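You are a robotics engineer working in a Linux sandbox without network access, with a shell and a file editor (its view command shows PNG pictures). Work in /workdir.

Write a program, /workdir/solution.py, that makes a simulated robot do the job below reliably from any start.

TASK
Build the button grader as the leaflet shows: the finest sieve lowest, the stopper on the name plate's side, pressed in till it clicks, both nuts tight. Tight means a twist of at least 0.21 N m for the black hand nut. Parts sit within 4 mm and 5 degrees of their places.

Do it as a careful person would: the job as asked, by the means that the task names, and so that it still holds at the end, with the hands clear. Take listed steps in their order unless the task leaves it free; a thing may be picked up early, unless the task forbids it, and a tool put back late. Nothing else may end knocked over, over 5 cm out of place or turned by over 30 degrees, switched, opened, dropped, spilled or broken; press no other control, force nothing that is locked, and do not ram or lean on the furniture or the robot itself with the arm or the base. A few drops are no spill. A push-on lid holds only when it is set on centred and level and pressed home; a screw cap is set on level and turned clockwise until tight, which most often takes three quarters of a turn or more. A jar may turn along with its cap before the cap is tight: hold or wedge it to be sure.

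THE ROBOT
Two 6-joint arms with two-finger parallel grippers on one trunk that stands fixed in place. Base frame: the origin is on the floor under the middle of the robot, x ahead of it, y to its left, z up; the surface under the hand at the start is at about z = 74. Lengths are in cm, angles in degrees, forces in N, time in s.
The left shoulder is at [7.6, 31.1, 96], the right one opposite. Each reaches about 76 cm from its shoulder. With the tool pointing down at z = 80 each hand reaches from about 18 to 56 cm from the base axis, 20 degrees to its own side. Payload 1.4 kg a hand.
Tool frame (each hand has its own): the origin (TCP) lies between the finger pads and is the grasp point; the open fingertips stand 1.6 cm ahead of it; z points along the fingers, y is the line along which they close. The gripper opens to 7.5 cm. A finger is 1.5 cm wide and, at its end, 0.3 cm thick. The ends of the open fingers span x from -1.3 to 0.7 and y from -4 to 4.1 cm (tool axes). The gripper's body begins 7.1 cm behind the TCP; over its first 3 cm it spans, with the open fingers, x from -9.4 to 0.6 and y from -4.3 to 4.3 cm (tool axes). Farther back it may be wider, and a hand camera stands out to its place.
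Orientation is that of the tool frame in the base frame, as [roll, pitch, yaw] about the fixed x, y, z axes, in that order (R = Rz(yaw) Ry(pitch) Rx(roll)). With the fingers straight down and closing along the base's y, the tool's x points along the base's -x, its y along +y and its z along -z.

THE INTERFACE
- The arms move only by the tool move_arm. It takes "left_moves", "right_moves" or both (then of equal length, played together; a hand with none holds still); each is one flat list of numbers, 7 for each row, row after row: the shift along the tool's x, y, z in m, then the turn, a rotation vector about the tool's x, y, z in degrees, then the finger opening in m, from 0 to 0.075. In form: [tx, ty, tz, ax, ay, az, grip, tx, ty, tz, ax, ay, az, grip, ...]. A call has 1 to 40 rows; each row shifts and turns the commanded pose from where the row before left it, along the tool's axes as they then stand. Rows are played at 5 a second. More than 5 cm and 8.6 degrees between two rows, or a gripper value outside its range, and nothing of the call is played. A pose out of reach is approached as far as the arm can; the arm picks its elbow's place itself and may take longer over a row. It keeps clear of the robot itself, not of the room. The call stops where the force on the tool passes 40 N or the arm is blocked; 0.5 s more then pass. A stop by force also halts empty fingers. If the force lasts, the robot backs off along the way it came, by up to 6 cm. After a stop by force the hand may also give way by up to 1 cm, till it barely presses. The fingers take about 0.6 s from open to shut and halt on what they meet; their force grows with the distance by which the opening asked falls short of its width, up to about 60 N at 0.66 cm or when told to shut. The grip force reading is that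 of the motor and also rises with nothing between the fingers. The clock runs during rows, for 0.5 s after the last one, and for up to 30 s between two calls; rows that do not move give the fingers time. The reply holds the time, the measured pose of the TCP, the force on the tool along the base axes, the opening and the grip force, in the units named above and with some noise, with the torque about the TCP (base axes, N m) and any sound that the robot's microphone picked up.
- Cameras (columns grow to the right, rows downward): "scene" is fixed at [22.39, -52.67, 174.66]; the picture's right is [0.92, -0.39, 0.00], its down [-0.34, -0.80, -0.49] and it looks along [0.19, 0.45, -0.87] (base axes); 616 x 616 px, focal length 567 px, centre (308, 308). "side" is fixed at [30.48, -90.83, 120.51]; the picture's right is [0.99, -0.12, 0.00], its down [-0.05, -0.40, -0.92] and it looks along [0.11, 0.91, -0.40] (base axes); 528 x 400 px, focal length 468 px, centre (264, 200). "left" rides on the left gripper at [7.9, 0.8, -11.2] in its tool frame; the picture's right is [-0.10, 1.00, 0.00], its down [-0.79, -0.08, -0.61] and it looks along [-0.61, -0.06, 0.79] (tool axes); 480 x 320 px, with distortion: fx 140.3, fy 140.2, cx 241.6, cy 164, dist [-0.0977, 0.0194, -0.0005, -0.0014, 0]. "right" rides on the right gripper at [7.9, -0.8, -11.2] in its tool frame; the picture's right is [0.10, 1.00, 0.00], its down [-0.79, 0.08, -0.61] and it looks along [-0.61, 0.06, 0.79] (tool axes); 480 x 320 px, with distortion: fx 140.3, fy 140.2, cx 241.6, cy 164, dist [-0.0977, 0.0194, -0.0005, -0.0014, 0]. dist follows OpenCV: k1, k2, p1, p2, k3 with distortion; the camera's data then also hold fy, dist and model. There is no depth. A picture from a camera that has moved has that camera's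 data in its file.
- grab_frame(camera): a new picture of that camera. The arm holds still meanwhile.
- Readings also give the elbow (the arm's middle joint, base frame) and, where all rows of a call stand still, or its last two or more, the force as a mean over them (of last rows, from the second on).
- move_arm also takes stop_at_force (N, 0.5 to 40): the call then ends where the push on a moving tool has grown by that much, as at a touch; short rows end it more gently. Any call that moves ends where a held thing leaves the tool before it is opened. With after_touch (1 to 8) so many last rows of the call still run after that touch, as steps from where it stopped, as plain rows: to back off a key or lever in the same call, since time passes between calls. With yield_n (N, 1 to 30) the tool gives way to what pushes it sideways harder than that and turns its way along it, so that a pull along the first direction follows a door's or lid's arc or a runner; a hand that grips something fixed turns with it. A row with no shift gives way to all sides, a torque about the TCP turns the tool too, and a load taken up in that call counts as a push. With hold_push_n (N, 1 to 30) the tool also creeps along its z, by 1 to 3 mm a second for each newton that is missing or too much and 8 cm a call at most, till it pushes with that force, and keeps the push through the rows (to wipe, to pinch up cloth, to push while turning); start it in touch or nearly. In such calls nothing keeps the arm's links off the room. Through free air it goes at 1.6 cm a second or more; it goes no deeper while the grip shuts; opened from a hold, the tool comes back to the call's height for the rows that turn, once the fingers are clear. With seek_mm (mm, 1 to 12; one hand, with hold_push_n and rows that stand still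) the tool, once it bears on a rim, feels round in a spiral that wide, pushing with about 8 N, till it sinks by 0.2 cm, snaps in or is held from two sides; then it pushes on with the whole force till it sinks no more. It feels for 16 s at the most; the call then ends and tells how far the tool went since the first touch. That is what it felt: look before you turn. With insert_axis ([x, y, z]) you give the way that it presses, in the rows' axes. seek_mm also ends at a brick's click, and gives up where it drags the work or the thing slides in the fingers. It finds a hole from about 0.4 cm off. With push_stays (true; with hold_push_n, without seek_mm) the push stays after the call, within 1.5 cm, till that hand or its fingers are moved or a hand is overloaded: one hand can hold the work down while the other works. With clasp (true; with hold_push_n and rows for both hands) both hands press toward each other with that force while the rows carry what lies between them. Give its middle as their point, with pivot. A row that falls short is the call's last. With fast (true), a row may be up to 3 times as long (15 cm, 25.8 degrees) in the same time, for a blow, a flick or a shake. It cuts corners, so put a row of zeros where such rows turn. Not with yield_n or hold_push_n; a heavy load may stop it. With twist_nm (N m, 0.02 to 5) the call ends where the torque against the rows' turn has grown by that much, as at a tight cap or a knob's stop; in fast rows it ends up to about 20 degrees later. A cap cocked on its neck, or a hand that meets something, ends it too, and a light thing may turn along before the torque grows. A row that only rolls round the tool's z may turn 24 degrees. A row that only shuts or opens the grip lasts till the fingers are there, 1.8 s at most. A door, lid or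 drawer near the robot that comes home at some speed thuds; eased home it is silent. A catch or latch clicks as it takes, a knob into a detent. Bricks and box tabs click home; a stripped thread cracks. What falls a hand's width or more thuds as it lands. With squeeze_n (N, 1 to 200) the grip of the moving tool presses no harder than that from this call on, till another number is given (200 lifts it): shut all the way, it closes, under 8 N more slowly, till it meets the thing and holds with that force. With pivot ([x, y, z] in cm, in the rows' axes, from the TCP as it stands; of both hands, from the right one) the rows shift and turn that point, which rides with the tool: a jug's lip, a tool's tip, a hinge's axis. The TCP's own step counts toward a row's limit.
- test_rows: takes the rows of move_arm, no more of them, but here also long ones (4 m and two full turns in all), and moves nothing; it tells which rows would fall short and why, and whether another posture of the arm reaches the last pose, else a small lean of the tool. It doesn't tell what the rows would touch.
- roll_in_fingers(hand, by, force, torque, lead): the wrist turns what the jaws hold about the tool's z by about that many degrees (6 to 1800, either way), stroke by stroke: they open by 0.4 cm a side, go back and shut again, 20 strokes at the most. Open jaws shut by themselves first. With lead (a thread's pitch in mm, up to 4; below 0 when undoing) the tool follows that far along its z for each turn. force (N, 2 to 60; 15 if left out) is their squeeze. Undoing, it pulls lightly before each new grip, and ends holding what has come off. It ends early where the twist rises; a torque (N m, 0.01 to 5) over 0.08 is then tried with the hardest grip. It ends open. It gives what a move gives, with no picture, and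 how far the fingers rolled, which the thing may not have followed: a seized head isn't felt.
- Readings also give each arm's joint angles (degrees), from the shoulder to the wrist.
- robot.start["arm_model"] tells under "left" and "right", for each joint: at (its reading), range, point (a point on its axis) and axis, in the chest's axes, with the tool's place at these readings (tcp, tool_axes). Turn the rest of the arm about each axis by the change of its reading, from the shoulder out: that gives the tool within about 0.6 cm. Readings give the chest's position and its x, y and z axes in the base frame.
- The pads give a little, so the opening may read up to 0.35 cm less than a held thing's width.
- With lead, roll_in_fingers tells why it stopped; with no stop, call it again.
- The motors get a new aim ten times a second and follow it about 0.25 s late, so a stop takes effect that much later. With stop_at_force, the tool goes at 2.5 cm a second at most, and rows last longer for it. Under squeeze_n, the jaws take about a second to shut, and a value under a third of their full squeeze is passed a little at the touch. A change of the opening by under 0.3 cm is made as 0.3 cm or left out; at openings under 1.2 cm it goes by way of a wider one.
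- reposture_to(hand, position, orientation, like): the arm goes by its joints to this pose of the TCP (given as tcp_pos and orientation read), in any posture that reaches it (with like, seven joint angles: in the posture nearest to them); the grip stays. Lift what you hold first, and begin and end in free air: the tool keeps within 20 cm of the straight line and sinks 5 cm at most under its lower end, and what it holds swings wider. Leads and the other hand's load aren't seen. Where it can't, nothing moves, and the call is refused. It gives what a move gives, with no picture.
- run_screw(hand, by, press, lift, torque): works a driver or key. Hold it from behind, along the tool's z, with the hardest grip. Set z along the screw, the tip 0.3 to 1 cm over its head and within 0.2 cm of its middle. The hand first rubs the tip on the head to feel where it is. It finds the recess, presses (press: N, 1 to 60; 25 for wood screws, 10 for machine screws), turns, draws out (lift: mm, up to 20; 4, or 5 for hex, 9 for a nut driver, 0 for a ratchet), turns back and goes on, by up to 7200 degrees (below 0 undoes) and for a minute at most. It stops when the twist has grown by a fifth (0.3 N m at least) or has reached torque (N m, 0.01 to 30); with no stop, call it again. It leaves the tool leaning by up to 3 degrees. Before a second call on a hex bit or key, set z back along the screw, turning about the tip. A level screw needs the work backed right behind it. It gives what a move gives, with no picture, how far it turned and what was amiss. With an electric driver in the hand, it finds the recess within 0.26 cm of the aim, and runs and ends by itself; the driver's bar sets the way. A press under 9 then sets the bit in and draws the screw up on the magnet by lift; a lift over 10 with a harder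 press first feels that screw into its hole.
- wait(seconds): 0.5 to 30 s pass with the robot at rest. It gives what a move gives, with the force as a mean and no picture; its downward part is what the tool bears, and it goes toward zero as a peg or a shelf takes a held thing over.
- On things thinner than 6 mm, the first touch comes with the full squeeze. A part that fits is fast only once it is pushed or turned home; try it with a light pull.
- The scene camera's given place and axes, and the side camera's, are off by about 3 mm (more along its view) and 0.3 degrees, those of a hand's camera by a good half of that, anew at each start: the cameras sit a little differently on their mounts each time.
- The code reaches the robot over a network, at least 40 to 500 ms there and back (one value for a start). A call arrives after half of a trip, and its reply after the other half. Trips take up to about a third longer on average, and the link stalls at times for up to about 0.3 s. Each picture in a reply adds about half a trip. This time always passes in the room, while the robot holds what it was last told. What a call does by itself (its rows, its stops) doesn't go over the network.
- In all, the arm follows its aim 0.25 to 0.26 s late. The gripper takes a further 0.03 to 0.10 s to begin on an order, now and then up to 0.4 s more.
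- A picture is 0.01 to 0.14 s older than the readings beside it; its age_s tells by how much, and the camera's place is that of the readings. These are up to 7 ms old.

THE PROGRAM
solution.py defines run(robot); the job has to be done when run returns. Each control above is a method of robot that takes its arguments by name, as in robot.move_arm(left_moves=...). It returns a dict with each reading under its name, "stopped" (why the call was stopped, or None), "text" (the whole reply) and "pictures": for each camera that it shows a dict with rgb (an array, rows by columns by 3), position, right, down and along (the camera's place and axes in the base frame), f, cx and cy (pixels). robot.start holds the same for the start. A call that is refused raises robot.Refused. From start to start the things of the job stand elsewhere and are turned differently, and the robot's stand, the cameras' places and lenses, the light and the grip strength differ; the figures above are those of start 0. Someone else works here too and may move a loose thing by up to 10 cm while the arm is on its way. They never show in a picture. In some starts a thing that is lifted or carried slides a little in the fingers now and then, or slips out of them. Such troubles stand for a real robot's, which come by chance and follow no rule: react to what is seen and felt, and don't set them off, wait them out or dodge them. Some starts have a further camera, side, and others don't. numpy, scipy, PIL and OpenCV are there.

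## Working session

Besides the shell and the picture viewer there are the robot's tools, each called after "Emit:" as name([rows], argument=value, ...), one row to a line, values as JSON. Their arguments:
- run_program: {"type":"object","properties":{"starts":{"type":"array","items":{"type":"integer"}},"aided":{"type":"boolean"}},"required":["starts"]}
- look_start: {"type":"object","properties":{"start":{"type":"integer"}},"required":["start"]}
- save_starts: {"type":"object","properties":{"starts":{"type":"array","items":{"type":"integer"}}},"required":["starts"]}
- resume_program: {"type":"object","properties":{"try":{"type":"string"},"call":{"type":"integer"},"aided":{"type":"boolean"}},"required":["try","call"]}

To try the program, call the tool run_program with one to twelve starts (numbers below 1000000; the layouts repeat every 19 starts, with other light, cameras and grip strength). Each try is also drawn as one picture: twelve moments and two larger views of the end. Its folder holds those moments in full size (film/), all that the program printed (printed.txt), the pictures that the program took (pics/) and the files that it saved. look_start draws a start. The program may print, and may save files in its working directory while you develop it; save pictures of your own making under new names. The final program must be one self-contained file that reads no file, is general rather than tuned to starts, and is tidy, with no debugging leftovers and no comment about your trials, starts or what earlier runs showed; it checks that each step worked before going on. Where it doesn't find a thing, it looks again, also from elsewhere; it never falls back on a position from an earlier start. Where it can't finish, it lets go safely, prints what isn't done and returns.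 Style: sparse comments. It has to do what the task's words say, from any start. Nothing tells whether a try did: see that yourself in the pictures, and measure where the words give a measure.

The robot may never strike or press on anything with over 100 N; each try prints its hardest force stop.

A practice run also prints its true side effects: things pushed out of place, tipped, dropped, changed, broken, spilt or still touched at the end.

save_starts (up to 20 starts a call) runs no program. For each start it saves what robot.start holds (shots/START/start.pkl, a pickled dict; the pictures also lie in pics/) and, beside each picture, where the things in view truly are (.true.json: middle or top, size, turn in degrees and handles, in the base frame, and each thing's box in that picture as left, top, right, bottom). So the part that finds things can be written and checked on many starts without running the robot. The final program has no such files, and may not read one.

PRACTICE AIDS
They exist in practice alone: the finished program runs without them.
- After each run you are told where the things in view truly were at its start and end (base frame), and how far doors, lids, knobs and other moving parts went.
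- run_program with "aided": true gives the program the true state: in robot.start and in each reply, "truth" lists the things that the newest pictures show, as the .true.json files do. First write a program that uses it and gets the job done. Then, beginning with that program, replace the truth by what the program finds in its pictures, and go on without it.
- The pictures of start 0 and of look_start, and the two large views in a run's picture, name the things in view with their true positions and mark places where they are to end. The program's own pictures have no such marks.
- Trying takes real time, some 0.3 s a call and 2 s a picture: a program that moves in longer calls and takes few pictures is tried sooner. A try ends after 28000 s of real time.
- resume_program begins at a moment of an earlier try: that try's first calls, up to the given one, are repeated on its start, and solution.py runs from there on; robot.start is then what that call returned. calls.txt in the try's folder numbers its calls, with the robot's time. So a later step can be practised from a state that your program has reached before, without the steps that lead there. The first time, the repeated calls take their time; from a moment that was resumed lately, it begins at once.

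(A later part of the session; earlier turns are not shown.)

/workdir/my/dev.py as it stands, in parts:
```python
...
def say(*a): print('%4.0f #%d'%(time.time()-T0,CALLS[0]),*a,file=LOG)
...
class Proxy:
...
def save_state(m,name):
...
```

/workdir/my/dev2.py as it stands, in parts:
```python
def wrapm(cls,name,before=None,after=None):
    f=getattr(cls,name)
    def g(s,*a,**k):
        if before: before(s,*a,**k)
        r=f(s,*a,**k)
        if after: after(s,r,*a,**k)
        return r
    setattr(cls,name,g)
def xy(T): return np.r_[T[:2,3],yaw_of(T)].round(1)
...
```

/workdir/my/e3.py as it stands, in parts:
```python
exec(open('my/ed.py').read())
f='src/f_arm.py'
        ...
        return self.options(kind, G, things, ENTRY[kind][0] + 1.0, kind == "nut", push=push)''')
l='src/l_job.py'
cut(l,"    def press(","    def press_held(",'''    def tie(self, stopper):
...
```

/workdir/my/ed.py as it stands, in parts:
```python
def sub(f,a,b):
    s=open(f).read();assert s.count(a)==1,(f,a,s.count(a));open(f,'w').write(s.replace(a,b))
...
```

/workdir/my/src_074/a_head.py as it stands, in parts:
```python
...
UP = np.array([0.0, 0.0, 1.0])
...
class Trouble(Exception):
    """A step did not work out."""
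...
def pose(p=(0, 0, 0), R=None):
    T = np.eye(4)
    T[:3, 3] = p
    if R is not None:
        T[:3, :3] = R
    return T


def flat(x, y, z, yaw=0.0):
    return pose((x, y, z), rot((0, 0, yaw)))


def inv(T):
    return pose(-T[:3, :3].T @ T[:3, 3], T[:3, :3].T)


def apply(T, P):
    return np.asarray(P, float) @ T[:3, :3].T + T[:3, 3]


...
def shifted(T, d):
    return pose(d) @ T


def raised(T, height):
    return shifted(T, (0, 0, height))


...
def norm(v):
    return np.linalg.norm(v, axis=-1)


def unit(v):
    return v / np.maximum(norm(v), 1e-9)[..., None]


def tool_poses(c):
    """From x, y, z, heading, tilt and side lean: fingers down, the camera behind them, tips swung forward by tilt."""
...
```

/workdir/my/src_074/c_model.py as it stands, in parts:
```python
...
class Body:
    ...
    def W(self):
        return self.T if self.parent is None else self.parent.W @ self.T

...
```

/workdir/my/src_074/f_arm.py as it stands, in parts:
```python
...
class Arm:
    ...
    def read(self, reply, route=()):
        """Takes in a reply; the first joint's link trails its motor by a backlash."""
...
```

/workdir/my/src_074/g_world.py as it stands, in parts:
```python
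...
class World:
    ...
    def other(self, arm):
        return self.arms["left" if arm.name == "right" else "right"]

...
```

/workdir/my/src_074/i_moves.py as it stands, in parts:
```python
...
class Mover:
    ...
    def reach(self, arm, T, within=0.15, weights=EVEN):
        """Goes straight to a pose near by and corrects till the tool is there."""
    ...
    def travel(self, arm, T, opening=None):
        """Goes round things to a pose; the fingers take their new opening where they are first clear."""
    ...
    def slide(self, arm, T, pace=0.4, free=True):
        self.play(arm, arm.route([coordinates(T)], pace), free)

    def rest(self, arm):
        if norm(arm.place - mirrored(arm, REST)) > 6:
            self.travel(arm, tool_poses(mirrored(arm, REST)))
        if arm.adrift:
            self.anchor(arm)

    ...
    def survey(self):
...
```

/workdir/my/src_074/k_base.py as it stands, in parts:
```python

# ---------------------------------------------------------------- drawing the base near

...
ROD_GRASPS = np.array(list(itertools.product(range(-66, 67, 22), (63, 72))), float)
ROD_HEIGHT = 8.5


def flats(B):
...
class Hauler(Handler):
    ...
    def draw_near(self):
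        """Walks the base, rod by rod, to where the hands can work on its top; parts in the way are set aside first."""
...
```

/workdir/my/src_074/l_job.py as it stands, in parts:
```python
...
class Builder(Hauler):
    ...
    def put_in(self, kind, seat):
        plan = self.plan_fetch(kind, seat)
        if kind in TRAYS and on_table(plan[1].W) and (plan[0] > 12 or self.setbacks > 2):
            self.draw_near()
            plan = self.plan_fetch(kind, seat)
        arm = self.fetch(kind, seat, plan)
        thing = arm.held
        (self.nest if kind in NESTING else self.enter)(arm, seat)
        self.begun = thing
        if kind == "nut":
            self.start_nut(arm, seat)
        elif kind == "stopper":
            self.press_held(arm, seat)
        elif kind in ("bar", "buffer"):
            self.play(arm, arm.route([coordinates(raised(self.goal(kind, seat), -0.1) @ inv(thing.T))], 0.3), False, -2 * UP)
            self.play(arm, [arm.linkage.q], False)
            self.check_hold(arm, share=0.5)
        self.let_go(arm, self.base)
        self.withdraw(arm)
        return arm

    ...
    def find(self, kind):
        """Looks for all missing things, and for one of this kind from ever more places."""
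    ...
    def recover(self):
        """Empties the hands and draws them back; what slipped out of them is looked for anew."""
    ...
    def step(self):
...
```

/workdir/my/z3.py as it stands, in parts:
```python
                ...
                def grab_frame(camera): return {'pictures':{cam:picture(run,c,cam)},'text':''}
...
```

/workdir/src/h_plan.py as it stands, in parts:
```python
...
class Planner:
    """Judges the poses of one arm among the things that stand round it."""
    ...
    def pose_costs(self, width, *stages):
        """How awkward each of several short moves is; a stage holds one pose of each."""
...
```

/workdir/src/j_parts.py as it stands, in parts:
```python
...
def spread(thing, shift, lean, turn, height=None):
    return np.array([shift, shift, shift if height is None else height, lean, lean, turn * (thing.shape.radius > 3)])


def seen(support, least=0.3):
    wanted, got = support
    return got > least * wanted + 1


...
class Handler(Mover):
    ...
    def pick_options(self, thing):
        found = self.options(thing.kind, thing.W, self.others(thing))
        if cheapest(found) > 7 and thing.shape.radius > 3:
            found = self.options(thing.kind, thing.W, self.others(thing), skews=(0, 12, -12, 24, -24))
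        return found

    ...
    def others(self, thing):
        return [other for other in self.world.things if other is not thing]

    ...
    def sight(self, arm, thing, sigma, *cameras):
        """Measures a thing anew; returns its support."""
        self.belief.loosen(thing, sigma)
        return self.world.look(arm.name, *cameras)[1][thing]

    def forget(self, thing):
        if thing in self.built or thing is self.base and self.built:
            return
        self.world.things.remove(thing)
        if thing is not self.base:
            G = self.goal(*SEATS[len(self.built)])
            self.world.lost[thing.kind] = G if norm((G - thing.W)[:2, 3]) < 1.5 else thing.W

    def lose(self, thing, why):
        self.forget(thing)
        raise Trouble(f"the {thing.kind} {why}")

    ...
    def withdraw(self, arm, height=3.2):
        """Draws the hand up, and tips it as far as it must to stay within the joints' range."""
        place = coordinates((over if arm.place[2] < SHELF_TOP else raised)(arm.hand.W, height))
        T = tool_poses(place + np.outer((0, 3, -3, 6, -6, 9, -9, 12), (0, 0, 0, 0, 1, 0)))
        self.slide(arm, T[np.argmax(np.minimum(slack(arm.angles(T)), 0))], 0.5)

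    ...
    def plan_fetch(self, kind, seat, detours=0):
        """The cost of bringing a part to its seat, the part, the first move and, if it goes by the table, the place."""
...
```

```bash
cd /workdir && cat > my/e1.py <<'EOF'
exec(open('my/ed.py').read())
k='src/k_base.py'
sub(k,'''drawing the base near''','''drawing things near''')
open(k,'a').write('''
    def rake(self, tray):
        """Lays the shut fingers over the near wall of a tray that lies beyond every grasp, and draws it nearer."""
        arm = min(self.arms.values(), key=lambda arm: norm((tray.W - arm.origin)[:3, 3]))
        line = (tray.W - arm.origin)[:3, 3] * (1, 1, 0)
        if norm(line) < 68 or self.pick_options(tray):
            return
        way, heading = unit(line), np.degrees(np.arctan2(line[1], line[0]))
        tip = apply(inv(tray.W), tray.W[:3, 3] + (1.8 - 4.89 / np.abs(way @ tray.W[:3, :3]).max()) * way + 2.1 * UP)
        hooks = np.array([inv(tray.W) @ tool_poses((*apply(tray.W, tip), heading, tilt, 0)) @ flat(0, 0, 0, roll)
                          for tilt in range(50, 66, 5) for roll in range(-90, 91, 30)]) @ pose((0.3, 0, -1.6))
        T = tray.W @ hooks
        costs = Planner(self.world, arm, self.others(tray), False).pose_costs(0, T, raised(T, 3), shifted(T, -RAKE * way))
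        if np.isinf(costs.min()):
            raise Trouble(f"the {tray.kind} is out of reach")
        hook = hooks[costs.argmin()]
        self.rest(self.world.other(arm))
        self.travel(arm, raised(tray.W @ hook, 3), 0)
        if not seen(self.sight(arm, tray, spread(tray, 0.3, 0, 1, 0))):
            self.lose(tray, "is not where it was")
        self.reach(arm, raised(tray.W @ hook, 1.5), 0.25)
        for back in (0, RAKE):
            self.slide(arm, shifted(tray.W @ hook, -back * way), 0.2, False)
        self.withdraw(arm)
        self.forget(tray)
''')
sub(k,'''ROD_HEIGHT = 8.5
''','''ROD_HEIGHT = 8.5
RAKE = 8.0
''')
sub('src/l_job.py','''            self.draw_near()
            plan = self.plan_fetch(kind, seat)
''','''            self.rake(plan[1])
            self.find(kind)
            self.draw_near()
            plan = self.plan_fetch(kind, seat)
''')
EOF
python3 my/e1.py && cat > my/r4.py <<'EOF'
def run(robot):
    start=dict(robot.wait(seconds=0.5));start['pictures']={}
    for c in ('scene','left','right'): start['pictures'][c]=robot.grab_frame(camera=c)['pictures'][c]
    p=Proxy(robot);p.start=start
    m=Builder(p)
    try:
        m.survey()
        while len(m.built)<1 and m.setbacks<6:
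            try:
                m.recover() if m.setbacks else 0;m.step();m.setbacks=0
            except Trouble as t: print(t);m.setbacks+=1
    except Exception: say(traceback.format_exc());print(traceback.format_exc()[-300:])
EOF
cat >> my/dev2.py <<'EOF'
wrapm(Hauler,'rake',lambda s,t:(save_state(s,'rake%d'%CALLS[0]),say('rake',xy(t.W))),lambda s,r,t:say('raked',s.arms['left'].place,s.arms['right'].place))
EOF
./mk.sh my/r4.py && python3 -c "import solution" && tail -2 runs/074_start216/calls.txt; rm -f log.txt
```

```text
159 357.5 s grab_frame
160 364.5 s move_arm
```

Emit:
resume_program(try="074_start216", call=160, aided=true)

```text
start 216: the program ran to its end; ended at 797 s after 121 calls; force stops 0; side effects: none; picture: runs/076_start216/film.png
truly, at the start (base frame, cm): grader base middle [53.4, 6.1, 86.4], turned -95.0 degrees; white catch pan middle [74.3, 44.9, 75.5], turned -162.0 degrees; red sieve middle [45.9, -27.4, 75.5], turned -113.0 degrees; yellow sieve middle [42.8, 28.0, 75.5], turned -88.0 degrees; green sieve middle [71.6, -32.3, 75.5], turned 110.0 degrees; blue sieve middle [45.1, 47.7, 75.5], turned -3.0 degrees; black sieve middle [35.7, -8.0, 75.5], turned -30.0 degrees; wooden lid middle [58.7, 31.8, 75.5], turned -92.0 degrees; cross bar middle [31.7, 22.8, 74.6], turned -97.0 degrees; rubber buffer middle [43.4, -45.6, 74.5], turned 180.0 degrees; rubber buffer middle [64.2, -18.0, 74.5], turned 89.0 degrees; orange stopper middle [38.5, 13.2, 75.1], turned -122.0 degrees; black hand nut middle [33.4, 5.9, 74.8], turned 8.0 degrees; black hand nut middle [57.3, -32.1, 74.8], turned 16.0 degrees
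truly, at the end (base frame, cm): grader base middle [43.2, 2.6, 86.4], turned -109.0 degrees; white catch pan middle [43.2, 2.5, 78.8], turned 161.0 degrees; red sieve middle [45.9, -27.4, 75.5], turned -113.0 degrees; yellow sieve middle [42.8, 28.0, 75.5], turned -88.0 degrees; green sieve middle [71.6, -32.3, 75.5], turned 110.0 degrees; blue sieve middle [45.1, 47.7, 75.5], turned -3.0 degrees; black sieve middle [46.4, 64.4, 75.5], turned 48.0 degrees; wooden lid middle [58.7, 31.8, 75.5], turned -92.0 degrees; cross bar middle [31.7, 22.8, 74.6], turned -97.0 degrees; rubber buffer middle [43.4, -45.6, 74.5], turned 180.0 degrees; rubber buffer middle [64.2, -18.0, 74.5], turned 89.0 degrees; orange stopper middle [34.1, -20.2, 75.1], turned -156.0 degrees; black hand nut middle [33.4, 5.9, 74.8], turned 8.0 degrees; black hand nut middle [57.3, -32.1, 74.8], turned 16.0 degrees; leaflet middle [81.1, 7.7, 87.3], turned -76.0 degrees
found no way to bring the white to its seat
```

```bash
cd /workdir; ls runs | tail -5; md5sum solution.py my/final_074.py; grep -n -i -E "rake|TROUBLE|pick|setback|no way" runs/076_start216/log.txt | head -60; cat runs/076_start216/printed.txt | tail -30
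```

```text
074_start218
074_start219
074_start220
075_start216
076_start216
bfa6f12a8e4fb78836922332146dccf5  solution.py
35849a94116ba4ffe3de016441acb720  my/final_074.py
5: 130 #30 STATE rake30
6: 130 #30 rake [83.5 41.9 25. ]
10: 138 #38 raked [ 70.42  40.34  78.9  -68.25  26.73  61.8 ] [ 23.98 -41.92  99.98  -4.96   8.56  -0.22]
27: 221 #50 TROUBLE found no way to bring the white to its seat
32: 226 #54 STATE rake54
33: 226 #54 rake [83.4 42.  24.6]
37: 233 #61 raked [ 70.67  40.43  80.7  -69.92  27.9   64.26] [ 23.74 -41.77 100.05  -4.68   8.52  -0.12]
64: 365 #81 pick white [  76.    41.1 -151.8] left 11.9 (45, 1, -3)
found no way to bring the white to its seat
```

```bash
cd /workdir; diff <(cat my/src_074/*.py) <(cat src/*.py); cat my/r4.py
```

```text
1855c1855
< # ---------------------------------------------------------------- drawing the base near
---
> # ---------------------------------------------------------------- drawing things near
1862a1863
> RAKE = 8.0
2028a2030,2054
>     def rake(self, tray):
>         """Lays the shut fingers over the near wall of a tray that lies beyond every grasp, and draws it nearer."""
>         arm = min(self.arms.values(), key=lambda arm: norm((tray.W - arm.origin)[:3, 3]))
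>         line = (tray.W - arm.origin)[:3, 3] * (1, 1, 0)
>         if norm(line) < 68 or self.pick_options(tray):
>             return
>         way, heading = unit(line), np.degrees(np.arctan2(line[1], line[0]))
>         tip = apply(inv(tray.W), tray.W[:3, 3] + (1.8 - 4.89 / np.abs(way @ tray.W[:3, :3]).max()) * way + 2.1 * UP)
>         hooks = np.array([inv(tray.W) @ tool_poses((*apply(tray.W, tip), heading, tilt, 0)) @ flat(0, 0, 0, roll)
>                           for tilt in range(50, 66, 5) for roll in range(-90, 91, 30)]) @ pose((0.3, 0, -1.6))
>         T = tray.W @ hooks
>         costs = Planner(self.world, arm, self.others(tray), False).pose_costs(0, T, raised(T, 3), shifted(T, -RAKE * way))
>         if np.isinf(costs.min()):
>             raise Trouble(f"the {tray.kind} is out of reach")
>         hook = hooks[costs.argmin()]
>         self.rest(self.world.other(arm))
>         self.travel(arm, raised(tray.W @ hook, 3), 0)
>         if not seen(self.sight(arm, tray, spread(tray, 0.3, 0, 1, 0))):
>             self.lose(tray, "is not where it was")
>         self.reach(arm, raised(tray.W @ hook, 1.5), 0.25)
>         for back in (0, RAKE):
>             self.slide(arm, shifted(tray.W @ hook, -back * way), 0.2, False)
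>         self.withdraw(arm)
>         self.forget(tray)
> 
2144a2171,2172
>             self.rake(plan[1])
>             self.find(kind)
def run(robot):
    start=dict(robot.wait(seconds=0.5));start['pictures']={}
    for c in ('scene','left','right'): start['pictures'][c]=robot.grab_frame(camera=c)['pictures'][c]
    p=Proxy(robot);p.start=start
    m=Builder(p)
    try:
        m.survey()
        while len(m.built)<1 and m.setbacks<6:
            try:
                m.recover() if m.setbacks else 0;m.step();m.setbacks=0
            except Trouble as t: print(t);m.setbacks+=1
    except Exception: say(traceback.format_exc());print(traceback.format_exc()[-300:])
```

```bash
cd /workdir; cut -c1-220 runs/076_start216/log.txt | head -100; ls runs/076_start216 runs/076_start216/film
```

```text
  99 #1 search ['bar', 'stopper', 'nut', 'buffer']
 128 #30 search []
 130 #30 STATE step0
 130 #30 == white
 130 #30 STATE rake30
 130 #30 rake [83.5 41.9 25. ]
 134 #32 TRAVEL calls 2 from [ 24.14  42.12 100.26   4.22   8.24  -0.27] 7.48 to 0
 135 #33   sight white [319. 206.] rel [-49.95  24.58  -0.02  -0.07   0.13 133.39] TRUE [-49.8   25.16   0.  ] -46.0 0  
 136 #35     reach 2 err [-0.01  0.09  0.1 ] lead [ 0.16  0.38 -1.05 -0.12  0.02  0.03] [0.36 0.78 0.48 0.28 0.17 0.54]
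 138 #38 raked [ 70.42  40.34  78.9  -68.25  26.73  61.8 ] [ 23.98 -41.92  99.98  -4.96   8.56  -0.22]
 142 #41 flat_fits white ['1.01/4.02', '0.87/3.66', '0.01/0.80', '-1.65/-1.19']
 153 #41 free_fit white 1.0 [83.4 42.  24.6] z 74.0 lean 0
 153 #41 search ['white']
 159 #43 flat_fits white ['0.93/3.86', '1.01/4.02', '0.87/3.66', '-1.47/-0.78']
 169 #43 free_fit white 1.0 [83.4 42.  24.6] z 74.0 lean 0
 169 #43 search ['white']
 175 #45 flat_fits white ['0.90/3.79', '0.93/3.86', '1.01/4.02', '0.87/3.66']
 186 #45 free_fit white 1.0 [83.4 42.  24.6] z 74.0 lean 0
 186 #45 search ['white']
 192 #48 flat_fits white ['0.90/3.79', '0.93/3.87', '1.01/4.02', '0.89/3.71']
 202 #48 free_fit white 1.0 [83.4 42.  24.6] z 74.0 lean 0
 202 #48 search ['white']
 209 #50 flat_fits white ['0.90/3.79', '0.93/3.87', '1.01/4.02', '0.89/3.71']
 219 #50 free_fit white 1.0 [83.4 42.  24.6] z 74.0 lean 0
 219 #50 search []
 220 #50 pulls [] [  43.4     2.73 -109.  ] [  43.4     2.73 -109.  ] [1.16 1.16]
 221 #50 TROUBLE found no way to bring the white to its seat
 221 #50 STATE rec50
 221 #50 recover
 226 #54 STATE step0_1
 226 #54 == white
 226 #54 STATE rake54
 226 #54 rake [83.4 42.  24.6]
 229 #56 TRAVEL calls 2 from [24.07 42.05 99.99  5.26  7.86  0.13] 2.0 to 0
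 229 #57   sight white [332. 138.] rel [-49.91  24.    -0.04  -0.27   0.2  132.78] TRUE [-48.77  22.76   0.  ] -44.0 0  
 230 #58     reach 1 err [ 0.01  0.04 -0.32] lead [ 0.16  0.34 -1.21  0.28 -0.14  0.02] [0.36 0.92 0.85 0.37 0.2  0.51]
 233 #61 raked [ 70.67  40.43  80.7  -69.92  27.9   64.26] [ 23.74 -41.77 100.05  -4.68   8.52  -0.12]
 236 #64 flat_fits white ['0.84/3.68', '-0.77/0.05', '-1.67/-1.28', '-1.51/-1.17']
 248 #64 free_fit white 0.8 [80.7 41.8 26.1] z 74.1 lean 0
 248 #64 search ['white']
 254 #66 flat_fits white ['0.50/2.20', '0.77/3.55', '-1.64/-1.26', '-0.77/0.05']
 265 #66 free_fit white 0.8 [80.6 41.8 26.1] z 74.1 lean 0
 265 #66 search ['white']
 271 #68 flat_fits white ['0.50/2.26', '0.51/2.20', '0.77/3.55', '-1.64/-1.26']
 281 #68 free_fit white 0.8 [77.7 41.8 18.4] z 75.6 lean 7
 281 #68 search ['white']
 287 #71 flat_fits white ['0.50/2.26', '0.51/2.20', '0.77/3.55', '0.50/1.96']
 298 #71 free_fit white 0.8 [78.5 41.7 20.1] z 75.4 lean 7
 298 #71 search ['white']
 304 #73 flat_fits white ['0.50/2.26', '0.51/2.20', '0.77/3.54', '0.50/1.96']
 314 #73 free_fit white 0.8 [80.7 41.8 26.1] z 74.1 lean 0
 314 #73 search ['white']
 320 #75 flat_fits white ['0.50/2.26', '0.51/2.20', '0.77/3.55', '0.50/1.96']
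 330 #75 free_fit white 0.7 [ 79.   37.8 -77. ] z 74.3 lean 35
 330 #75 search ['white']
 336 #78 flat_fits white ['0.50/2.26', '0.43/2.07', '0.51/2.20', '0.50/2.06']
 346 #78 free_fit white 0.8 [80.7 41.8 26.1] z 74.1 lean 0
 346 #78 search ['white']
 353 #81 flat_fits white ['1.21/4.43', '0.34/1.32', '-0.74/-0.24', '0.14/0.83']
 363 #81 free_fit white 1.1 [  76.    41.1 -151.8] z 74.1 lean 0
 363 #81 search []
 364 #81 pulls [] [  43.43    2.73 -109.01] [  43.43    2.73 -109.01] [1.17 1.17]
 365 #81 detour white 10.3
 365 #81 pick white [  76.    41.1 -151.8] left 11.9 (45, 1, -3)
 371 #84   sight white [310. 188.] rel [-46.72  18.21   0.08   0.09   0.07  47.3 ] TRUE [-46.73  18.39   0.  ] -43.0 0  
 372 #86     reach 2 err [ 0.05 -0.05  0.16] lead [ 0.09  0.17 -0.58 -0.33  0.12  0.28] [0.28 0.67 0.25 0.28 0.26 0.32]
 372 #87   sight white [281. 162.] rel [-46.69  18.19   0.08   0.06   0.08  47.05] TRUE [-46.73  18.39   0.  ] -43.0 0  
 374 #93     reach 6 err [0.1  0.01 0.23] lead [ 0.09  0.36 -0.62  0.02  0.12  0.31] [0.28 0.68 0.25 0.45 0.26 0.27]
 375 #95   width 0.74
 376 #96   sight white [237. 130.] rel [-46.78  18.29   0.07  -0.04   0.01  45.79] TRUE [-46.73  18.39   0.  ] -43.0 0  
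 376 #97 WITHDRAW 4.0 [-0.2  -0.02  2.95 -0.24 -0.91  0.49] slack 23.3
 377 #98   sight white [236. 128.] rel [-46.71  18.06   2.87  -1.62  -0.99  46.12] TRUE [-46.54  18.14   2.6 ] -43.0 1 hand [-0.04  0.06 -0.35 -1.3  -0.68 -0.97]
 377 #98 nest
 386 #102   sight white [384. 290.] rel [ 0.45  0.06  5.3  -0.    0.36  0.45] TRUE [0.51 0.07 5.3 ] -89.0 1 hand [ 0.02  0.19 -0.39 -0.69 -0.   -0.3 ]
 389 #107     reach 5 err [ 0.03 -0.17  0.35] lead [ 0.18 -0.1   0.35 -0.56  0.26  0.61] [0.29 1.   0.34 0.37 0.25 0.27]
 390 #109   sight white [378. 290.] rel [ 0.33  0.34  4.95  1.11 -2.11  0.6 ] TRUE [0.31 0.32 4.9 ] -89.0 2 hand [ 0.03  0.22 -0.39 -0.57  0.1  -0.11]
 396 #113   sight white [340. 285.] rel [ 0.    0.05  3.39  0.26 -0.06 -0.03] TRUE [0.09 0.03 3.4 ] -90.0 1 hand [ 0.04  0.22 -0.41 -0.72  0.14 -0.11]
 396 #113 STATE cen113
 396 #113   stack true [  43.2    2.6 -109. ] est
 396 #113   stack true [  43.2    2.6 -109. ] est
 396 #113 nested
 396 #113 let_go
 398 #117   sight white [439. 372.] rel [ 0.01  0.05  3.32 -0.33 -0.25 -0.25] TRUE [0.09 0.03 3.3 ] -90.0 0  
runs/076_start216:
calls.txt
cen113.pkl
film
film.png
log.txt
o0033_left.jpg
o0041_left.jpg
o0041_right.jpg
o0041_scene.jpg
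o0043_left.jpg
o0045_left.jpg
o0048_left.jpg
o0048_scene.jpg
o0050_left.jpg
o0053_left.jpg
o0057_left.jpg
o0064_left.jpg
o0064_right.jpg
o0064_scene.jpg
o0066_left.jpg
o0068_left.jpg
o0071_left.jpg
o0071_scene.jpg
o0073_left.jpg
o0075_left.jpg
o0078_left.jpg
o0078_scene.jpg
o0081_right.jpg
o0084_left.jpg
o0087_left.jpg
o0096_left.jpg
o0098_left.jpg
o0102_left.jpg
o0102_scene.jpg
o0109_left.jpg
o0109_scene.jpg
o0113_left.jpg
o0113_scene.jpg
o0117_left.jpg
o0117_scene.jpg
pics
printed.txt
rake30.pkl
rake54.pkl
rec50.pkl
solution.py
step0.pkl
step0_1.pkl

runs/076_start216/film:
00_0s.png
01_29s.png
02_82s.png
03_155s.png
04_226s.png
05_288s.png
06_367s.png
07_451s.png
08_580s.png
09_691s.png
10_791s.png
11_797s.png
```

```bash
cd /workdir; cat src/k_base.py src/l_job.py
```

```text
# ---------------------------------------------------------------- drawing things near

GYRATION, DRAG = 10.0, 6.0
PULLS = np.array([(s, length * np.cos(a), length * np.sin(a)) for s in (1, -1) for length in (4, 8)
                  for a in np.radians(np.arange(0, 360, 30))])
# Heading off the line toward the other rod, and tilt, of a hand that takes a rod low down.
ROD_GRASPS = np.array(list(itertools.product(range(-66, 67, 22), (63, 72))), float)
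ROD_HEIGHT = 8.5
RAKE = 8.0


def flats(B):
    """Poses on the table from an array of x, y and yaw."""
    return tool_poses(np.stack(np.broadcast_arrays(B[..., 0], B[..., 1], TABLE, B[..., 2], 0, 0), -1)) * (-1, 1, -1, 1)


def dragged(B, pulls, steps=4):
    """The places that a base slides through while one of its rods is pulled."""
    way = [B]
    for _ in range(steps):
        turn = np.radians(way[-1][..., 2])
        lever = ROD_X * pulls[..., :1] * np.stack([-np.sin(turn), np.cos(turn)], -1)
        step = pulls[..., 1:] / steps
        spin = (lever * step).sum(-1, keepdims=True) / (GYRATION ** 2 + ROD_X ** 2)
        way.append(way[-1] + np.concatenate([step - spin * lever, np.degrees(spin)], -1))
    return np.stack(np.broadcast_arrays(*way), -2)


def rod_grasps(B, end):
    """Tool poses that hold the rod at one end of a base."""
    B, end = B[..., None, :], np.asarray(end)[..., None]
    turn = np.radians(B[..., 2])
    return tool_poses(np.stack(np.broadcast_arrays(
        B[..., 0] + end * ROD_X * np.cos(turn), B[..., 1] + end * ROD_X * np.sin(turn), TABLE + ROD_HEIGHT,
        B[..., 2] + 90 + 90 * end + ROD_GRASPS[:, 0], ROD_GRASPS[:, 1], 0), -1))


def intrusion(B, P):
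    """How deep the deepest of the points lies inside each base's outline."""
    W = flats(B)
    local = np.einsum("...ni,...ij->...nj", P[:, :2] - W[..., None, :2, 3], W[..., :2, :2])
    return (SHAPES["base"].high[:2] - np.abs(local)).min(-1).max(-1)


class Hauler(Handler):
    def top_cost(self, B):
        """How awkward the bar and the nuts would be with the base at each place."""
        W, arms = flats(B), self.arms.values()
        options = [grasp for grasp in grasps("bar") if grasp.family[0] in (10, 20, 30, 40) and grasp.family[1] in (-2, 0)]
        T = raised(W, ROD_SHOULDER + 4.2)[:, None] @ np.array([grasp.T for grasp in options])
        q = np.array([arm.rough_angles(T) for arm in arms])
        bar = 6 * shortfall(slack(q), 0, 14) + np.square(q[..., 4:] / (55, 100)).sum(-1) + [grasp.cost for grasp in options]
        cost = np.minimum(bar.min((0, 2)), 12) + 0.06 * np.abs(B[:, 1] - np.median([thing.W[1, 3] for thing in self.loose]))
        for end in (1, -1):
            rod = W[:, :2, 3] + end * ROD_X * W[:, :2, 0]
            away = np.min([norm(rod - arm.origin[:2, 3]) for arm in arms], 0)
            cost += np.clip(away - 43, 0, 4) ** 2 / 8 + np.maximum(away - 47, 0) + np.maximum(33 - away, 0)
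        return cost + sum(self.shadow_cost(W, thing) for thing in self.loose if thing.kind not in TRAYS)

    def shadow_cost(self, W, thing):
        """How much the base would be in the way of an arm that reaches low for a far part."""
        berths = [np.zeros(len(W))]
        for arm in self.arms.values():
            line = (thing.W - arm.origin)[:2, 3]
            posts = np.array([W[:, :2, 3] + end * ROD_X * W[:, :2, 0] for end in (1, 0, -1)]) - arm.origin[:2, 3]
            apart = norm(posts - np.clip(posts @ line / (line @ line), 0, 1)[..., None] * line) - [[0], [6.5], [0]]
            berths.append(apart.min(0) + np.maximum(58 - norm(line), 0) - np.maximum(norm(line) - 68, 0) * 3)
        return 2 * np.clip((8.5 - np.max(berths, 0)) / 3, 0, 2) ** 2

    def plan_pulls(self, banned):
        """A beam search for the pulls that bring the base well within reach; returns them with the places passed."""
        start = np.array([*self.base.W[:2, 3], yaw_of(self.base.W)])
        outline = np.array([(x, y, 0, 1) for x in (-11.5, -4, 4, 11.5) for y in (-7, 0, 7)]).T
        parts = [apply(thing.W, thing.shape.points[thing.shape.rank < 20 / len(thing.shape.rank)]) for thing in self.loose]
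        B, effort, hits, pulls = start[None], np.zeros(1), np.zeros((1, len(parts)), bool), np.zeros((1, 0), int)
        best = (self.top_cost(B)[0] - 1, pulls[0])
        for level in range(6):
            before, pull = np.divmod(np.arange(len(B) * len(PULLS)), len(PULLS))
            way = dragged(B[before], PULLS[pull])[:, ::2]
            margin = lookup(self.world.table, np.swapaxes(flats(way) @ outline, -1, -2)).min(-1)
            T = rod_grasps(way[:, ::2], PULLS[pull, :1])
            ease = np.max([slack(arm.rough_angles(T)).min(1) for arm in self.arms.values()], (0, 2))
            keep = (margin[:, 1:].min(1) >= np.minimum(margin[:, 0], 3)) & (ease > 4) & ~(np.isin(pull, banned) & (level == 0))
            if not keep.any():
                break
            before, pull, way = before[keep], pull[keep], way[keep]
            hits = hits[before] | np.array([intrusion(way[:, 1:], P).max(1) > -1.5 for P in parts]).T
            B, pulls = way[:, -1], np.c_[pulls[before], pull]
            effort = effort[before] + 0.3 + 0.03 * norm(PULLS[pull, 1:]) + shortfall(ease[keep], 3, 12)
            total = self.top_cost(B) + effort + 0.8 * hits.sum(1)
            order = np.argsort(total)
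            order = order[np.sort(np.unique((B[order] / (2.5, 2.5, 12)).round(), axis=0, return_index=True)[1])[:30]]
            if total[order[0]] < best[0]:
                best = (total[order[0]], pulls[order[0]])
            B, effort, hits, pulls = B[order], effort[order], hits[order], pulls[order]
        places = [start]
        for pull in best[1]:
            places += list(dragged(places[-1], PULLS[pull])[1:])
        return best[1], np.array(places)

    def stand_ins(self, B):
        base = Body(flats(B), kind="base")
        return [base] + [Body(thing.T, base, thing.kind) for thing in self.built]

    def pull(self, pull, way):
        """Takes a rod low down and draws it; returns False where no hand can."""
        ends = rod_grasps(way[[0, -1]], pull[0])
        back = ends[0].copy()
        back[:, :2, 3] -= 4.5 * unit(back[:, :2, 2])
        costs = {arm: Planner(self.world, arm, neighbour=False).pose_costs(3.4, ends[0], back)
                 + Planner(self.world, arm, self.loose, False).pose_costs(3.4, ends[1]) for arm in self.arms.values()}
        arm = min(costs, key=lambda arm: costs[arm].min())
        k, base = costs[arm].argmin(), self.base
        if np.isinf(costs[arm][k]):
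            return False
        grasp, ready = inv(base.W) @ ends[0][k], inv(base.W) @ back[k]
        self.rest(self.world.other(arm))
        self.travel(arm, base.W @ ready, 3.4)
        if not seen(self.sight(arm, base, spread(base, 0.05, 0, 0.2, 0))):
            self.lose(base, "is not where it was")
        self.reach(arm, base.W @ ready, 0.3)
        self.reach(arm, base.W @ grasp, 0.2)
        self.grip(arm, 0, 35)
        if abs(arm.width - 1.35) > 0.4:
            raise Trouble("the rod was not gripped")
        lead = arm.lead.copy()
        for B in way[1:]:
            arm.unsettle(2)
            self.play(arm, arm.route([coordinates(flats(B) @ grasp)], 0.25), force=DRAG * unit(np.r_[pull[1:], 0]))
            W = arm.hand.W @ inv(grasp)
            rod = apply(W, (pull[0] * ROD_X, 0, ROD_HEIGHT))[:2] - apply(base.W, (pull[0] * ROD_X, 0, 0))[:2]
            now = dragged(np.array([*base.W[:2, 3], yaw_of(base.W)]), np.r_[pull[0], rod])[-1]
            self.world.hang(base, None, flats(now), spread(base, 0.4, 0.15, 3, 0.02))
            self.loosen_stack(0.05)
            self.world.look(arm.name, "scene")
        arm.lead = lead
        self.play(arm, [arm.linkage.q] * 3, False)
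        self.grip(arm, 3.4)
        self.slide(arm, shifted(arm.hand.W, np.r_[-4.5 * unit(arm.hand.W[:2, 2]), 0]))
        if not seen(self.sight(arm, base, spread(base, 0.2, 0.05, 1, 0), "scene")):
            self.lose(base, "did not follow the pull")
        return True

    def shut_in(self, thing, later):
        """Whether a part that is easily picked now would be hard to pick beside the moved base."""
        if norm((thing.W - later[0].W)[:2, 3]) > 28:
            return False
        then = cheapest(self.options(thing.kind, thing.W, later + [other for other in self.loose if other is not thing]))
        return then > 8 and then > cheapest(self.pick_options(thing)) + 4

    def set_aside(self, thing, way):
        picks, later = self.pick_options(thing), self.stand_ins(way[-1])
        seat = next(seat for kind, seat in SEATS[len(self.built):] if kind == thing.kind)
        places = self.seat_options(thing.kind, later[0].W @ seat, later) if thing.kind == "bar" else {}
        _, move, W = self.best_detour(thing, picks, places, later, [Body(flats(B), kind="base") for B in way]) \
            if picks else (0, None, None)
        if move:
            self.pick(thing, move)
            self.set_down(move.arm, W)
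        return move is not None

    def draw_near(self):
        """Walks the base, rod by rod, to where the hands can work on its top; parts in the way are set aside first."""
        banned, moved = [], []
        for _ in range(30):
            pulls, way = self.plan_pulls(banned)
            if not len(pulls):
                return
            near = [thing for thing in self.loose if intrusion(way[1:5], apply(thing.W, thing.shape.points)).max() > -1.2]
            hidden = (thing for thing in self.loose if thing not in moved and self.shut_in(thing, self.stand_ins(way[-1])))
            thing = near[0] if near else next(hidden, None)
            moved.append(thing)
            if not (thing and self.set_aside(thing, way)):
                banned = [] if not near and self.pull(PULLS[pulls[0]], way[:5]) else banned + [pulls[0]]

    def rake(self, tray):
        """Lays the shut fingers over the near wall of a tray that lies beyond every grasp, and draws it nearer."""
        arm = min(self.arms.values(), key=lambda arm: norm((tray.W - arm.origin)[:3, 3]))
        line = (tray.W - arm.origin)[:3, 3] * (1, 1, 0)
        if norm(line) < 68 or self.pick_options(tray):
            return
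        way, heading = unit(line), np.degrees(np.arctan2(line[1], line[0]))
        tip = apply(inv(tray.W), tray.W[:3, 3] + (1.8 - 4.89 / np.abs(way @ tray.W[:3, :3]).max()) * way + 2.1 * UP)
        hooks = np.array([inv(tray.W) @ tool_poses((*apply(tray.W, tip), heading, tilt, 0)) @ flat(0, 0, 0, roll)
                          for tilt in range(50, 66, 5) for roll in range(-90, 91, 30)]) @ pose((0.3, 0, -1.6))
        T = tray.W @ hooks
        costs = Planner(self.world, arm, self.others(tray), False).pose_costs(0, T, raised(T, 3), shifted(T, -RAKE * way))
        if np.isinf(costs.min()):
            raise Trouble(f"the {tray.kind} is out of reach")
        hook = hooks[costs.argmin()]
        self.rest(self.world.other(arm))
        self.travel(arm, raised(tray.W @ hook, 3), 0)
        if not seen(self.sight(arm, tray, spread(tray, 0.3, 0, 1, 0))):
            self.lose(tray, "is not where it was")
        self.reach(arm, raised(tray.W @ hook, 1.5), 0.25)
        for back in (0, RAKE):
            self.slide(arm, shifted(tray.W @ hook, -back * way), 0.2, False)
        self.withdraw(arm)
        self.forget(tray)


# ---------------------------------------------------------------- the job

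THREAD = 0.125
TIGHT = 0.43
IN_LID = inv(dict(SEATS)["lid"]) @ dict(SEATS)["stopper"]


class Builder(Hauler):
    def __init__(self, robot):
        super().__init__(robot)
        self.finished, self.begun, self.setbacks = False, None, 0

    def tie(self, stopper):
        """A stopper that has clicked goes with the lid."""
        lid = self.stack[-1]
        self.world.hang(stopper, lid, lid.W @ IN_LID, spread(stopper, 0.03, 0, 0))

    def press(self, arm, T):
        """Pushes down on the stopper ever harder, till it clicks."""
        q = arm.angles(T)
        for push in range(3, 37, 3):
            self.play(arm, [q] * 2, False, -push * UP)
            if self.world.latched:
                break
        self.play(arm, [q] * (push // 3 + 2), False)

    def press_held(self, arm, seat):
        stopper = arm.held
        self.play(arm, [arm.angles(self.goal("stopper", seat) @ inv(stopper.T))] * 3, False, -3 * UP)
        self.check_hold(arm, share=0.3)
        self.press(arm, self.goal("stopper", seat) @ inv(stopper.T))
        if self.world.latched:
            arm.held = None
            self.tie(stopper)
            self.measure_stack(arm, 0.1)
            self.centre(arm, stopper, seat)

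    def press_with_tips(self, stopper, seat):
        tips = raised(np.array([grasp.T for grasp in grasps("stopper")]), 1.15)
        T = self.goal("stopper", seat) @ tips
        costs = {arm: Planner(self.world, arm, self.others(stopper), False, PRESS).pose_costs(0.5, raised(T, 0.3), raised(T, 2.5))
                 for arm in self.arms.values()}
        arm = min(costs, key=lambda arm: costs[arm].min())
        k = costs[arm].argmin()
        if np.isinf(costs[arm][k]):
            raise Trouble("no hand reaches the stopper")
        arm.failed.append(coordinates(T[k]))
        self.rest(self.world.other(arm))
        self.travel(arm, raised(T[k], 2.5), 0.5)
        self.sight(arm, stopper, spread(stopper, 0.05, 0.5, 0))
        T = self.goal("stopper", seat) @ tips[k]
        self.reach(arm, raised(T, 0.6))
        self.press(arm, T)
        self.withdraw(arm)
        return arm

    def turn(self, arm, nut, grasp, start, end, step=7, sink=0.0, free=False, **options):
        angles = np.linspace(start, end, int(abs(end - start) / step) + 2)[1:]
        return self.play(arm, [arm.angles(raised(nut.W, -sink) @ flat(0, 0, 0, a) @ grasp) for a in angles], free, **options)

    def start_nut(self, arm, seat):
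        """Turns the nut that the hand holds on its rod as far as the wrist goes."""
        nut, G = arm.held, self.goal("nut", seat)
        held = inv(nut.T)
        T = G @ flat(0, 0, gap_under(nut, G), yaw_of(inv(G) @ nut.W))
        for sweep in range(0, 120, 10):
            if slack(arm.angles(T @ flat(0, 0, 0, -sweep - 10) @ held)) < 3:
                break
        self.turn(arm, Body(T), held, 0, -sweep, 5, 0.25)

    def wind(self, arm, nut, grasp, at, end):
        """Turns on in small steps while the nut resists; returns the angle reached and whether the nut is tight."""
        twists = [0.3, 0.3]
        while at > end - 4 and max(twists[-3:]) > 0.2:
            self.turn(arm, nut, grasp, at, at - 3, 1.5)
            at -= 3
            twists.append(arm.torque[2])
            if np.mean(twists[-2:]) > TIGHT and len(twists) > 3:
                return at, True
        return at, False

    def run_down(self, nut, seat):
        """Screws a nut down stroke by stroke and tightens it."""
        G = self.goal("nut", seat)
        self.world.hang(nut, self.base, G @ flat(0, 0, gap_under(nut, G)), spread(nut, 0.03, 0.3, 0, 0.06))
        strokes = self.options("nut", nut.W, self.others(nut), 0.3, True)
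        if not strokes:
            raise Trouble("no hand can turn the nut")
        (arm, _), (_, grasp, sweep) = min(strokes.items(), key=lambda item: item[1][0])
        self.rest(self.world.other(arm))
        self.travel(arm, raised(nut.W @ grasp.T, 2), 4.4)
        for stroke in range(int(3600 / sweep)):
            if stroke % 4 == 0:
                self.belief.loosen(self.base, spread(self.base, 0.03, 0, 0.15, 0))
                if not seen(self.sight(arm, nut, spread(nut, 0, 0, 0, 0.04))):
                    self.lose(nut, "is not on its rod")
            self.reach(arm, nut.W @ grasp.T, 0.22)
            arm.grip = 0
            stopped = self.turn(arm, nut, grasp.T, 0, -sweep, sink=0.1, twist_nm=0.25)
            at, tight = float(np.clip(wrap(yaw_of(inv(nut.W) @ arm.hand.W @ inv(grasp.T))), -sweep, 0)), False
            if stopped or arm.torque[2] > 0.25:
                at, tight = self.wind(arm, nut, grasp.T, at, -sweep)
                self.turn(arm, nut, grasp.T, at, at + 2)
            nut.T = raised(nut.T, THREAD * at / 360)
            if tight:
                self.grip(arm, 4.4)
                self.withdraw(arm, 2)
                return arm
            arm.grip = 4.4
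            self.turn(arm, nut, grasp.T, at, 0, free=True)
        raise Trouble("the nut did not come tight")

    def put_in(self, kind, seat):
        plan = self.plan_fetch(kind, seat)
        if kind in TRAYS and on_table(plan[1].W) and (plan[0] > 12 or self.setbacks > 2):
            self.rake(plan[1])
            self.find(kind)
            self.draw_near()
            plan = self.plan_fetch(kind, seat)
        arm = self.fetch(kind, seat, plan)
        thing = arm.held
        (self.nest if kind in NESTING else self.enter)(arm, seat)
        self.begun = thing
        if kind == "nut":
            self.start_nut(arm, seat)
        elif kind == "stopper":
            self.press_held(arm, seat)
        elif kind in ("bar", "buffer"):
            self.play(arm, arm.route([coordinates(raised(self.goal(kind, seat), -0.1) @ inv(thing.T))], 0.3), False, -2 * UP)
            self.play(arm, [arm.linkage.q], False)
            self.check_hold(arm, share=0.5)
        self.let_go(arm, self.base)
        self.withdraw(arm)
        return arm

    def install(self, kind, seat):
        """Puts the next part in, or goes on with one that is already there, and checks it."""
        arm = self.arms["left"] if self.begun else self.put_in(kind, seat)
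        thing = self.begun
        if kind == "nut":
            arm = self.run_down(thing, seat)
        elif kind == "stopper" and not self.world.latched:
            arm = self.press_with_tips(thing, seat)
        sits = self.sits(arm, thing, seat)
        if not (self.world.latched if kind == "stopper" else sits):
            if kind != "nut":
                self.begun = None
                self.world.hang(thing, None, thing.W, spread(thing, 0.1, 1, 1))
            raise Trouble(f"the {kind} does not sit in its place")
        self.begun = None
        self.built.append(thing)

    def true_up(self):
        """Looks whether the stack has crept, and works it back into line by the stopper."""
        stopper, seat = self.world.all("stopper")[0], dict(SEATS)["stopper"]
        if not self.world.latched:
            self.press_with_tips(stopper, seat)
        self.tie(stopper)
        for lift in (0, 3, 6):
            places = self.seat_options("stopper", raised(stopper.W, lift), self.others(stopper))
            _, arm, _, grasp = best_move(places, places)
            if arm:
                break
        else:
            raise Trouble("no hand comes near the stopper")
        self.rest(self.world.other(arm))
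        self.travel(arm, raised(stopper.W @ grasp.T, 1.8 + lift), grasp.opening)
        for allowed in (0.24, 0.28, 0.32, 0.37):
            self.measure_stack(arm, 0.15)
            if not self.world.latched:
                raise Trouble("the stopper has come loose")
            if norm(self.worst_offset(stopper, seat)) < allowed:
                return
            if lift:
                continue
            self.reach(arm, stopper.W @ grasp.T, 0.12)
            self.grip(arm, 0, 15)
            if abs(arm.width - grasp.width) > 0.4:
                raise Trouble("the stopper was not gripped")
            self.measure_stack(arm, 0.1)
            self.centre(arm, stopper, seat, 0.2)
            self.let_go(arm, None)
            self.withdraw(arm, 1.8)
        raise Trouble("the stack stands out of line")

    def find(self, kind):
        """Looks for all missing things, and for one of this kind from ever more places."""
        world = self.world

        def found():
            return any(thing not in self.built for thing in world.all(kind))

        if len(world.things) < sum(KIT.values()):
            world.look("scene", *HANDS)
            world.search(KIT, 8, 1.4)
        lookouts = [(arm, mirrored(arm, place)) for place in SURVEY for arm in self.arms.values()]
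        lookouts.sort(key=lambda entry: norm(entry[1][:2] + (8, 0) - world.lost.get(kind, flat(40, 0, 0))[:2, 3]))
        for k, (arm, place) in enumerate(lookouts):
            if found():
                return
            with contextlib.suppress(NoWay):
                self.rest(world.other(arm))
                self.travel(arm, tool_poses(place))
                world.look(arm.name, *["scene"] * (k % 3 == 2))
                world.search([kind], 12, max(1.3 - 0.1 * k, 1))
        if not found():
            raise Trouble(f"cannot find the {kind}")

    def look_closer(self, thing):
        """Looks at a part from low down and from close above, where its head can be told from its foot."""
        W = flat(*apply(thing.W, thing.shape.middle)[:2], TABLE + 3)
        options = self.options("stopper", W, self.others(thing))
        self.world.views.clear()
        self.world.look("scene")
        for tilts in (range(30, 45), range(-30, 15)):
            some = {(arm, tilt): entry for (arm, tilt), entry in options.items() if tilt in tilts}
            _, arm, _, grasp = best_move(some, some)
            if arm:
                with contextlib.suppress(NoWay):
                    self.rest(self.world.other(arm))
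                    self.travel(arm, W @ grasp.T, grasp.opening)
                    self.world.look(arm.name)
        if thing.shape.radius < 3:
            self.world.settle(thing)
        else:
            self.forget(thing)
            self.find(thing.kind)

    def stand_up(self, kind):
        """Turns a part that has been knocked over back onto its foot; a stopper that has moved may stand on its head."""
        for _ in range(5):
            moved = kind == "stopper" and kind in self.world.lost
            for thing in self.loose:
                if thing.kind == kind and (fallen(thing.W) or moved and (on_table(thing.W) or fallen(thing.W, 15))):
                    self.look_closer(thing)
            things = [thing for thing in self.loose if thing.kind == kind and fallen(thing.W)]
            if not things:
                return
            print(f"The {kind} has fallen over.")
            self.turn_over(things[0])
            self.find(kind)
        raise Trouble(f"the {kind} would not stand up")

    def put_back(self, arm):
        thing = arm.held
        self.withdraw(arm, 4 if arm.place[2] > TABLE + 8 else 1)
        spots = self.spots(thing, self.others(thing), 60)
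        T = np.reshape(spots, (-1, 4, 4)) @ inv(thing.T)
        costs = Planner(self.world, arm).pose_costs(arm.width + 1.7, T, over(T, 3))
        if np.isfinite(costs).any():
            with contextlib.suppress(NoWay):
                return self.set_down(arm, spots[costs.argmin()])
        self.set_down(arm, self.came_from)

    def recover(self):
        """Empties the hands and draws them back; what slipped out of them is looked for anew."""
        for arm in self.arms.values():
            if arm.held and arm.width < 0.4:
                self.forget(arm.held)
                arm.held = None
            if arm.held in self.built + [self.begun] and arm.held:
                self.let_go(arm, self.base)
            elif arm.held:
                self.put_back(arm)
            elif arm.grip == 0:
                self.grip(arm, min(arm.width + 2, 7.5))
        for arm in self.arms.values():
            if norm(arm.place - mirrored(arm, REST)) > 6:
                self.withdraw(arm, 3 if self.setbacks < 3 else 1)
                self.world.look(arm.name)
                self.rest(arm)

    def step(self):
        for arm in self.arms.values():
            if arm.adrift:
                self.rest(arm)
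        if len(self.built) == len(SEATS):
            self.true_up()
            self.finished = True
            return
        kind, seat = SEATS[len(self.built)]
        if not self.world.all("base"):
            self.find("base")
        self.base = self.world.all("base")[0]
        self.find(kind)
        if kind not in NESTING:
            self.stand_up(kind)
        if self.begun not in self.world.things:
            self.begun = None
        for thing in self.loose:
            if thing.kind == kind and not self.begun and self.seated(thing, raised(seat, 0.3 * (kind == "nut"))):
                self.begun = thing
                self.world.hang(thing, self.base, thing.W, spread(thing, 0.2, 1, 1.5))
        if kind == "lid" and not self.begun:
            self.draw_near()
        self.install(kind, seat)

    def build(self):
        self.survey()
        while not self.finished:
            try:
                if self.setbacks:
                    self.recover()
                self.step()
                self.setbacks = 0
            except Trouble as trouble:
                print("Setback:", trouble)
                self.setbacks += 1
                if self.setbacks > 5:
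                    raise
        for arm in self.arms.values():
            self.rest(arm)

    def give_up(self, why):
        print("Stopped:", why)
        left = [kind for kind, _ in SEATS[len(self.built):]]
        print("Not done:", "fitting " + ", ".join(left) if left else "the last check of the stack")
        for _ in range(3):
            with contextlib.suppress(Trouble, self.robot.Refused):
                return self.recover()


def run(robot):
    builder = Builder(robot)
    try:
        builder.build()
        print("The button grader is built.")
    except Exception as why:
        builder.give_up(why)
```

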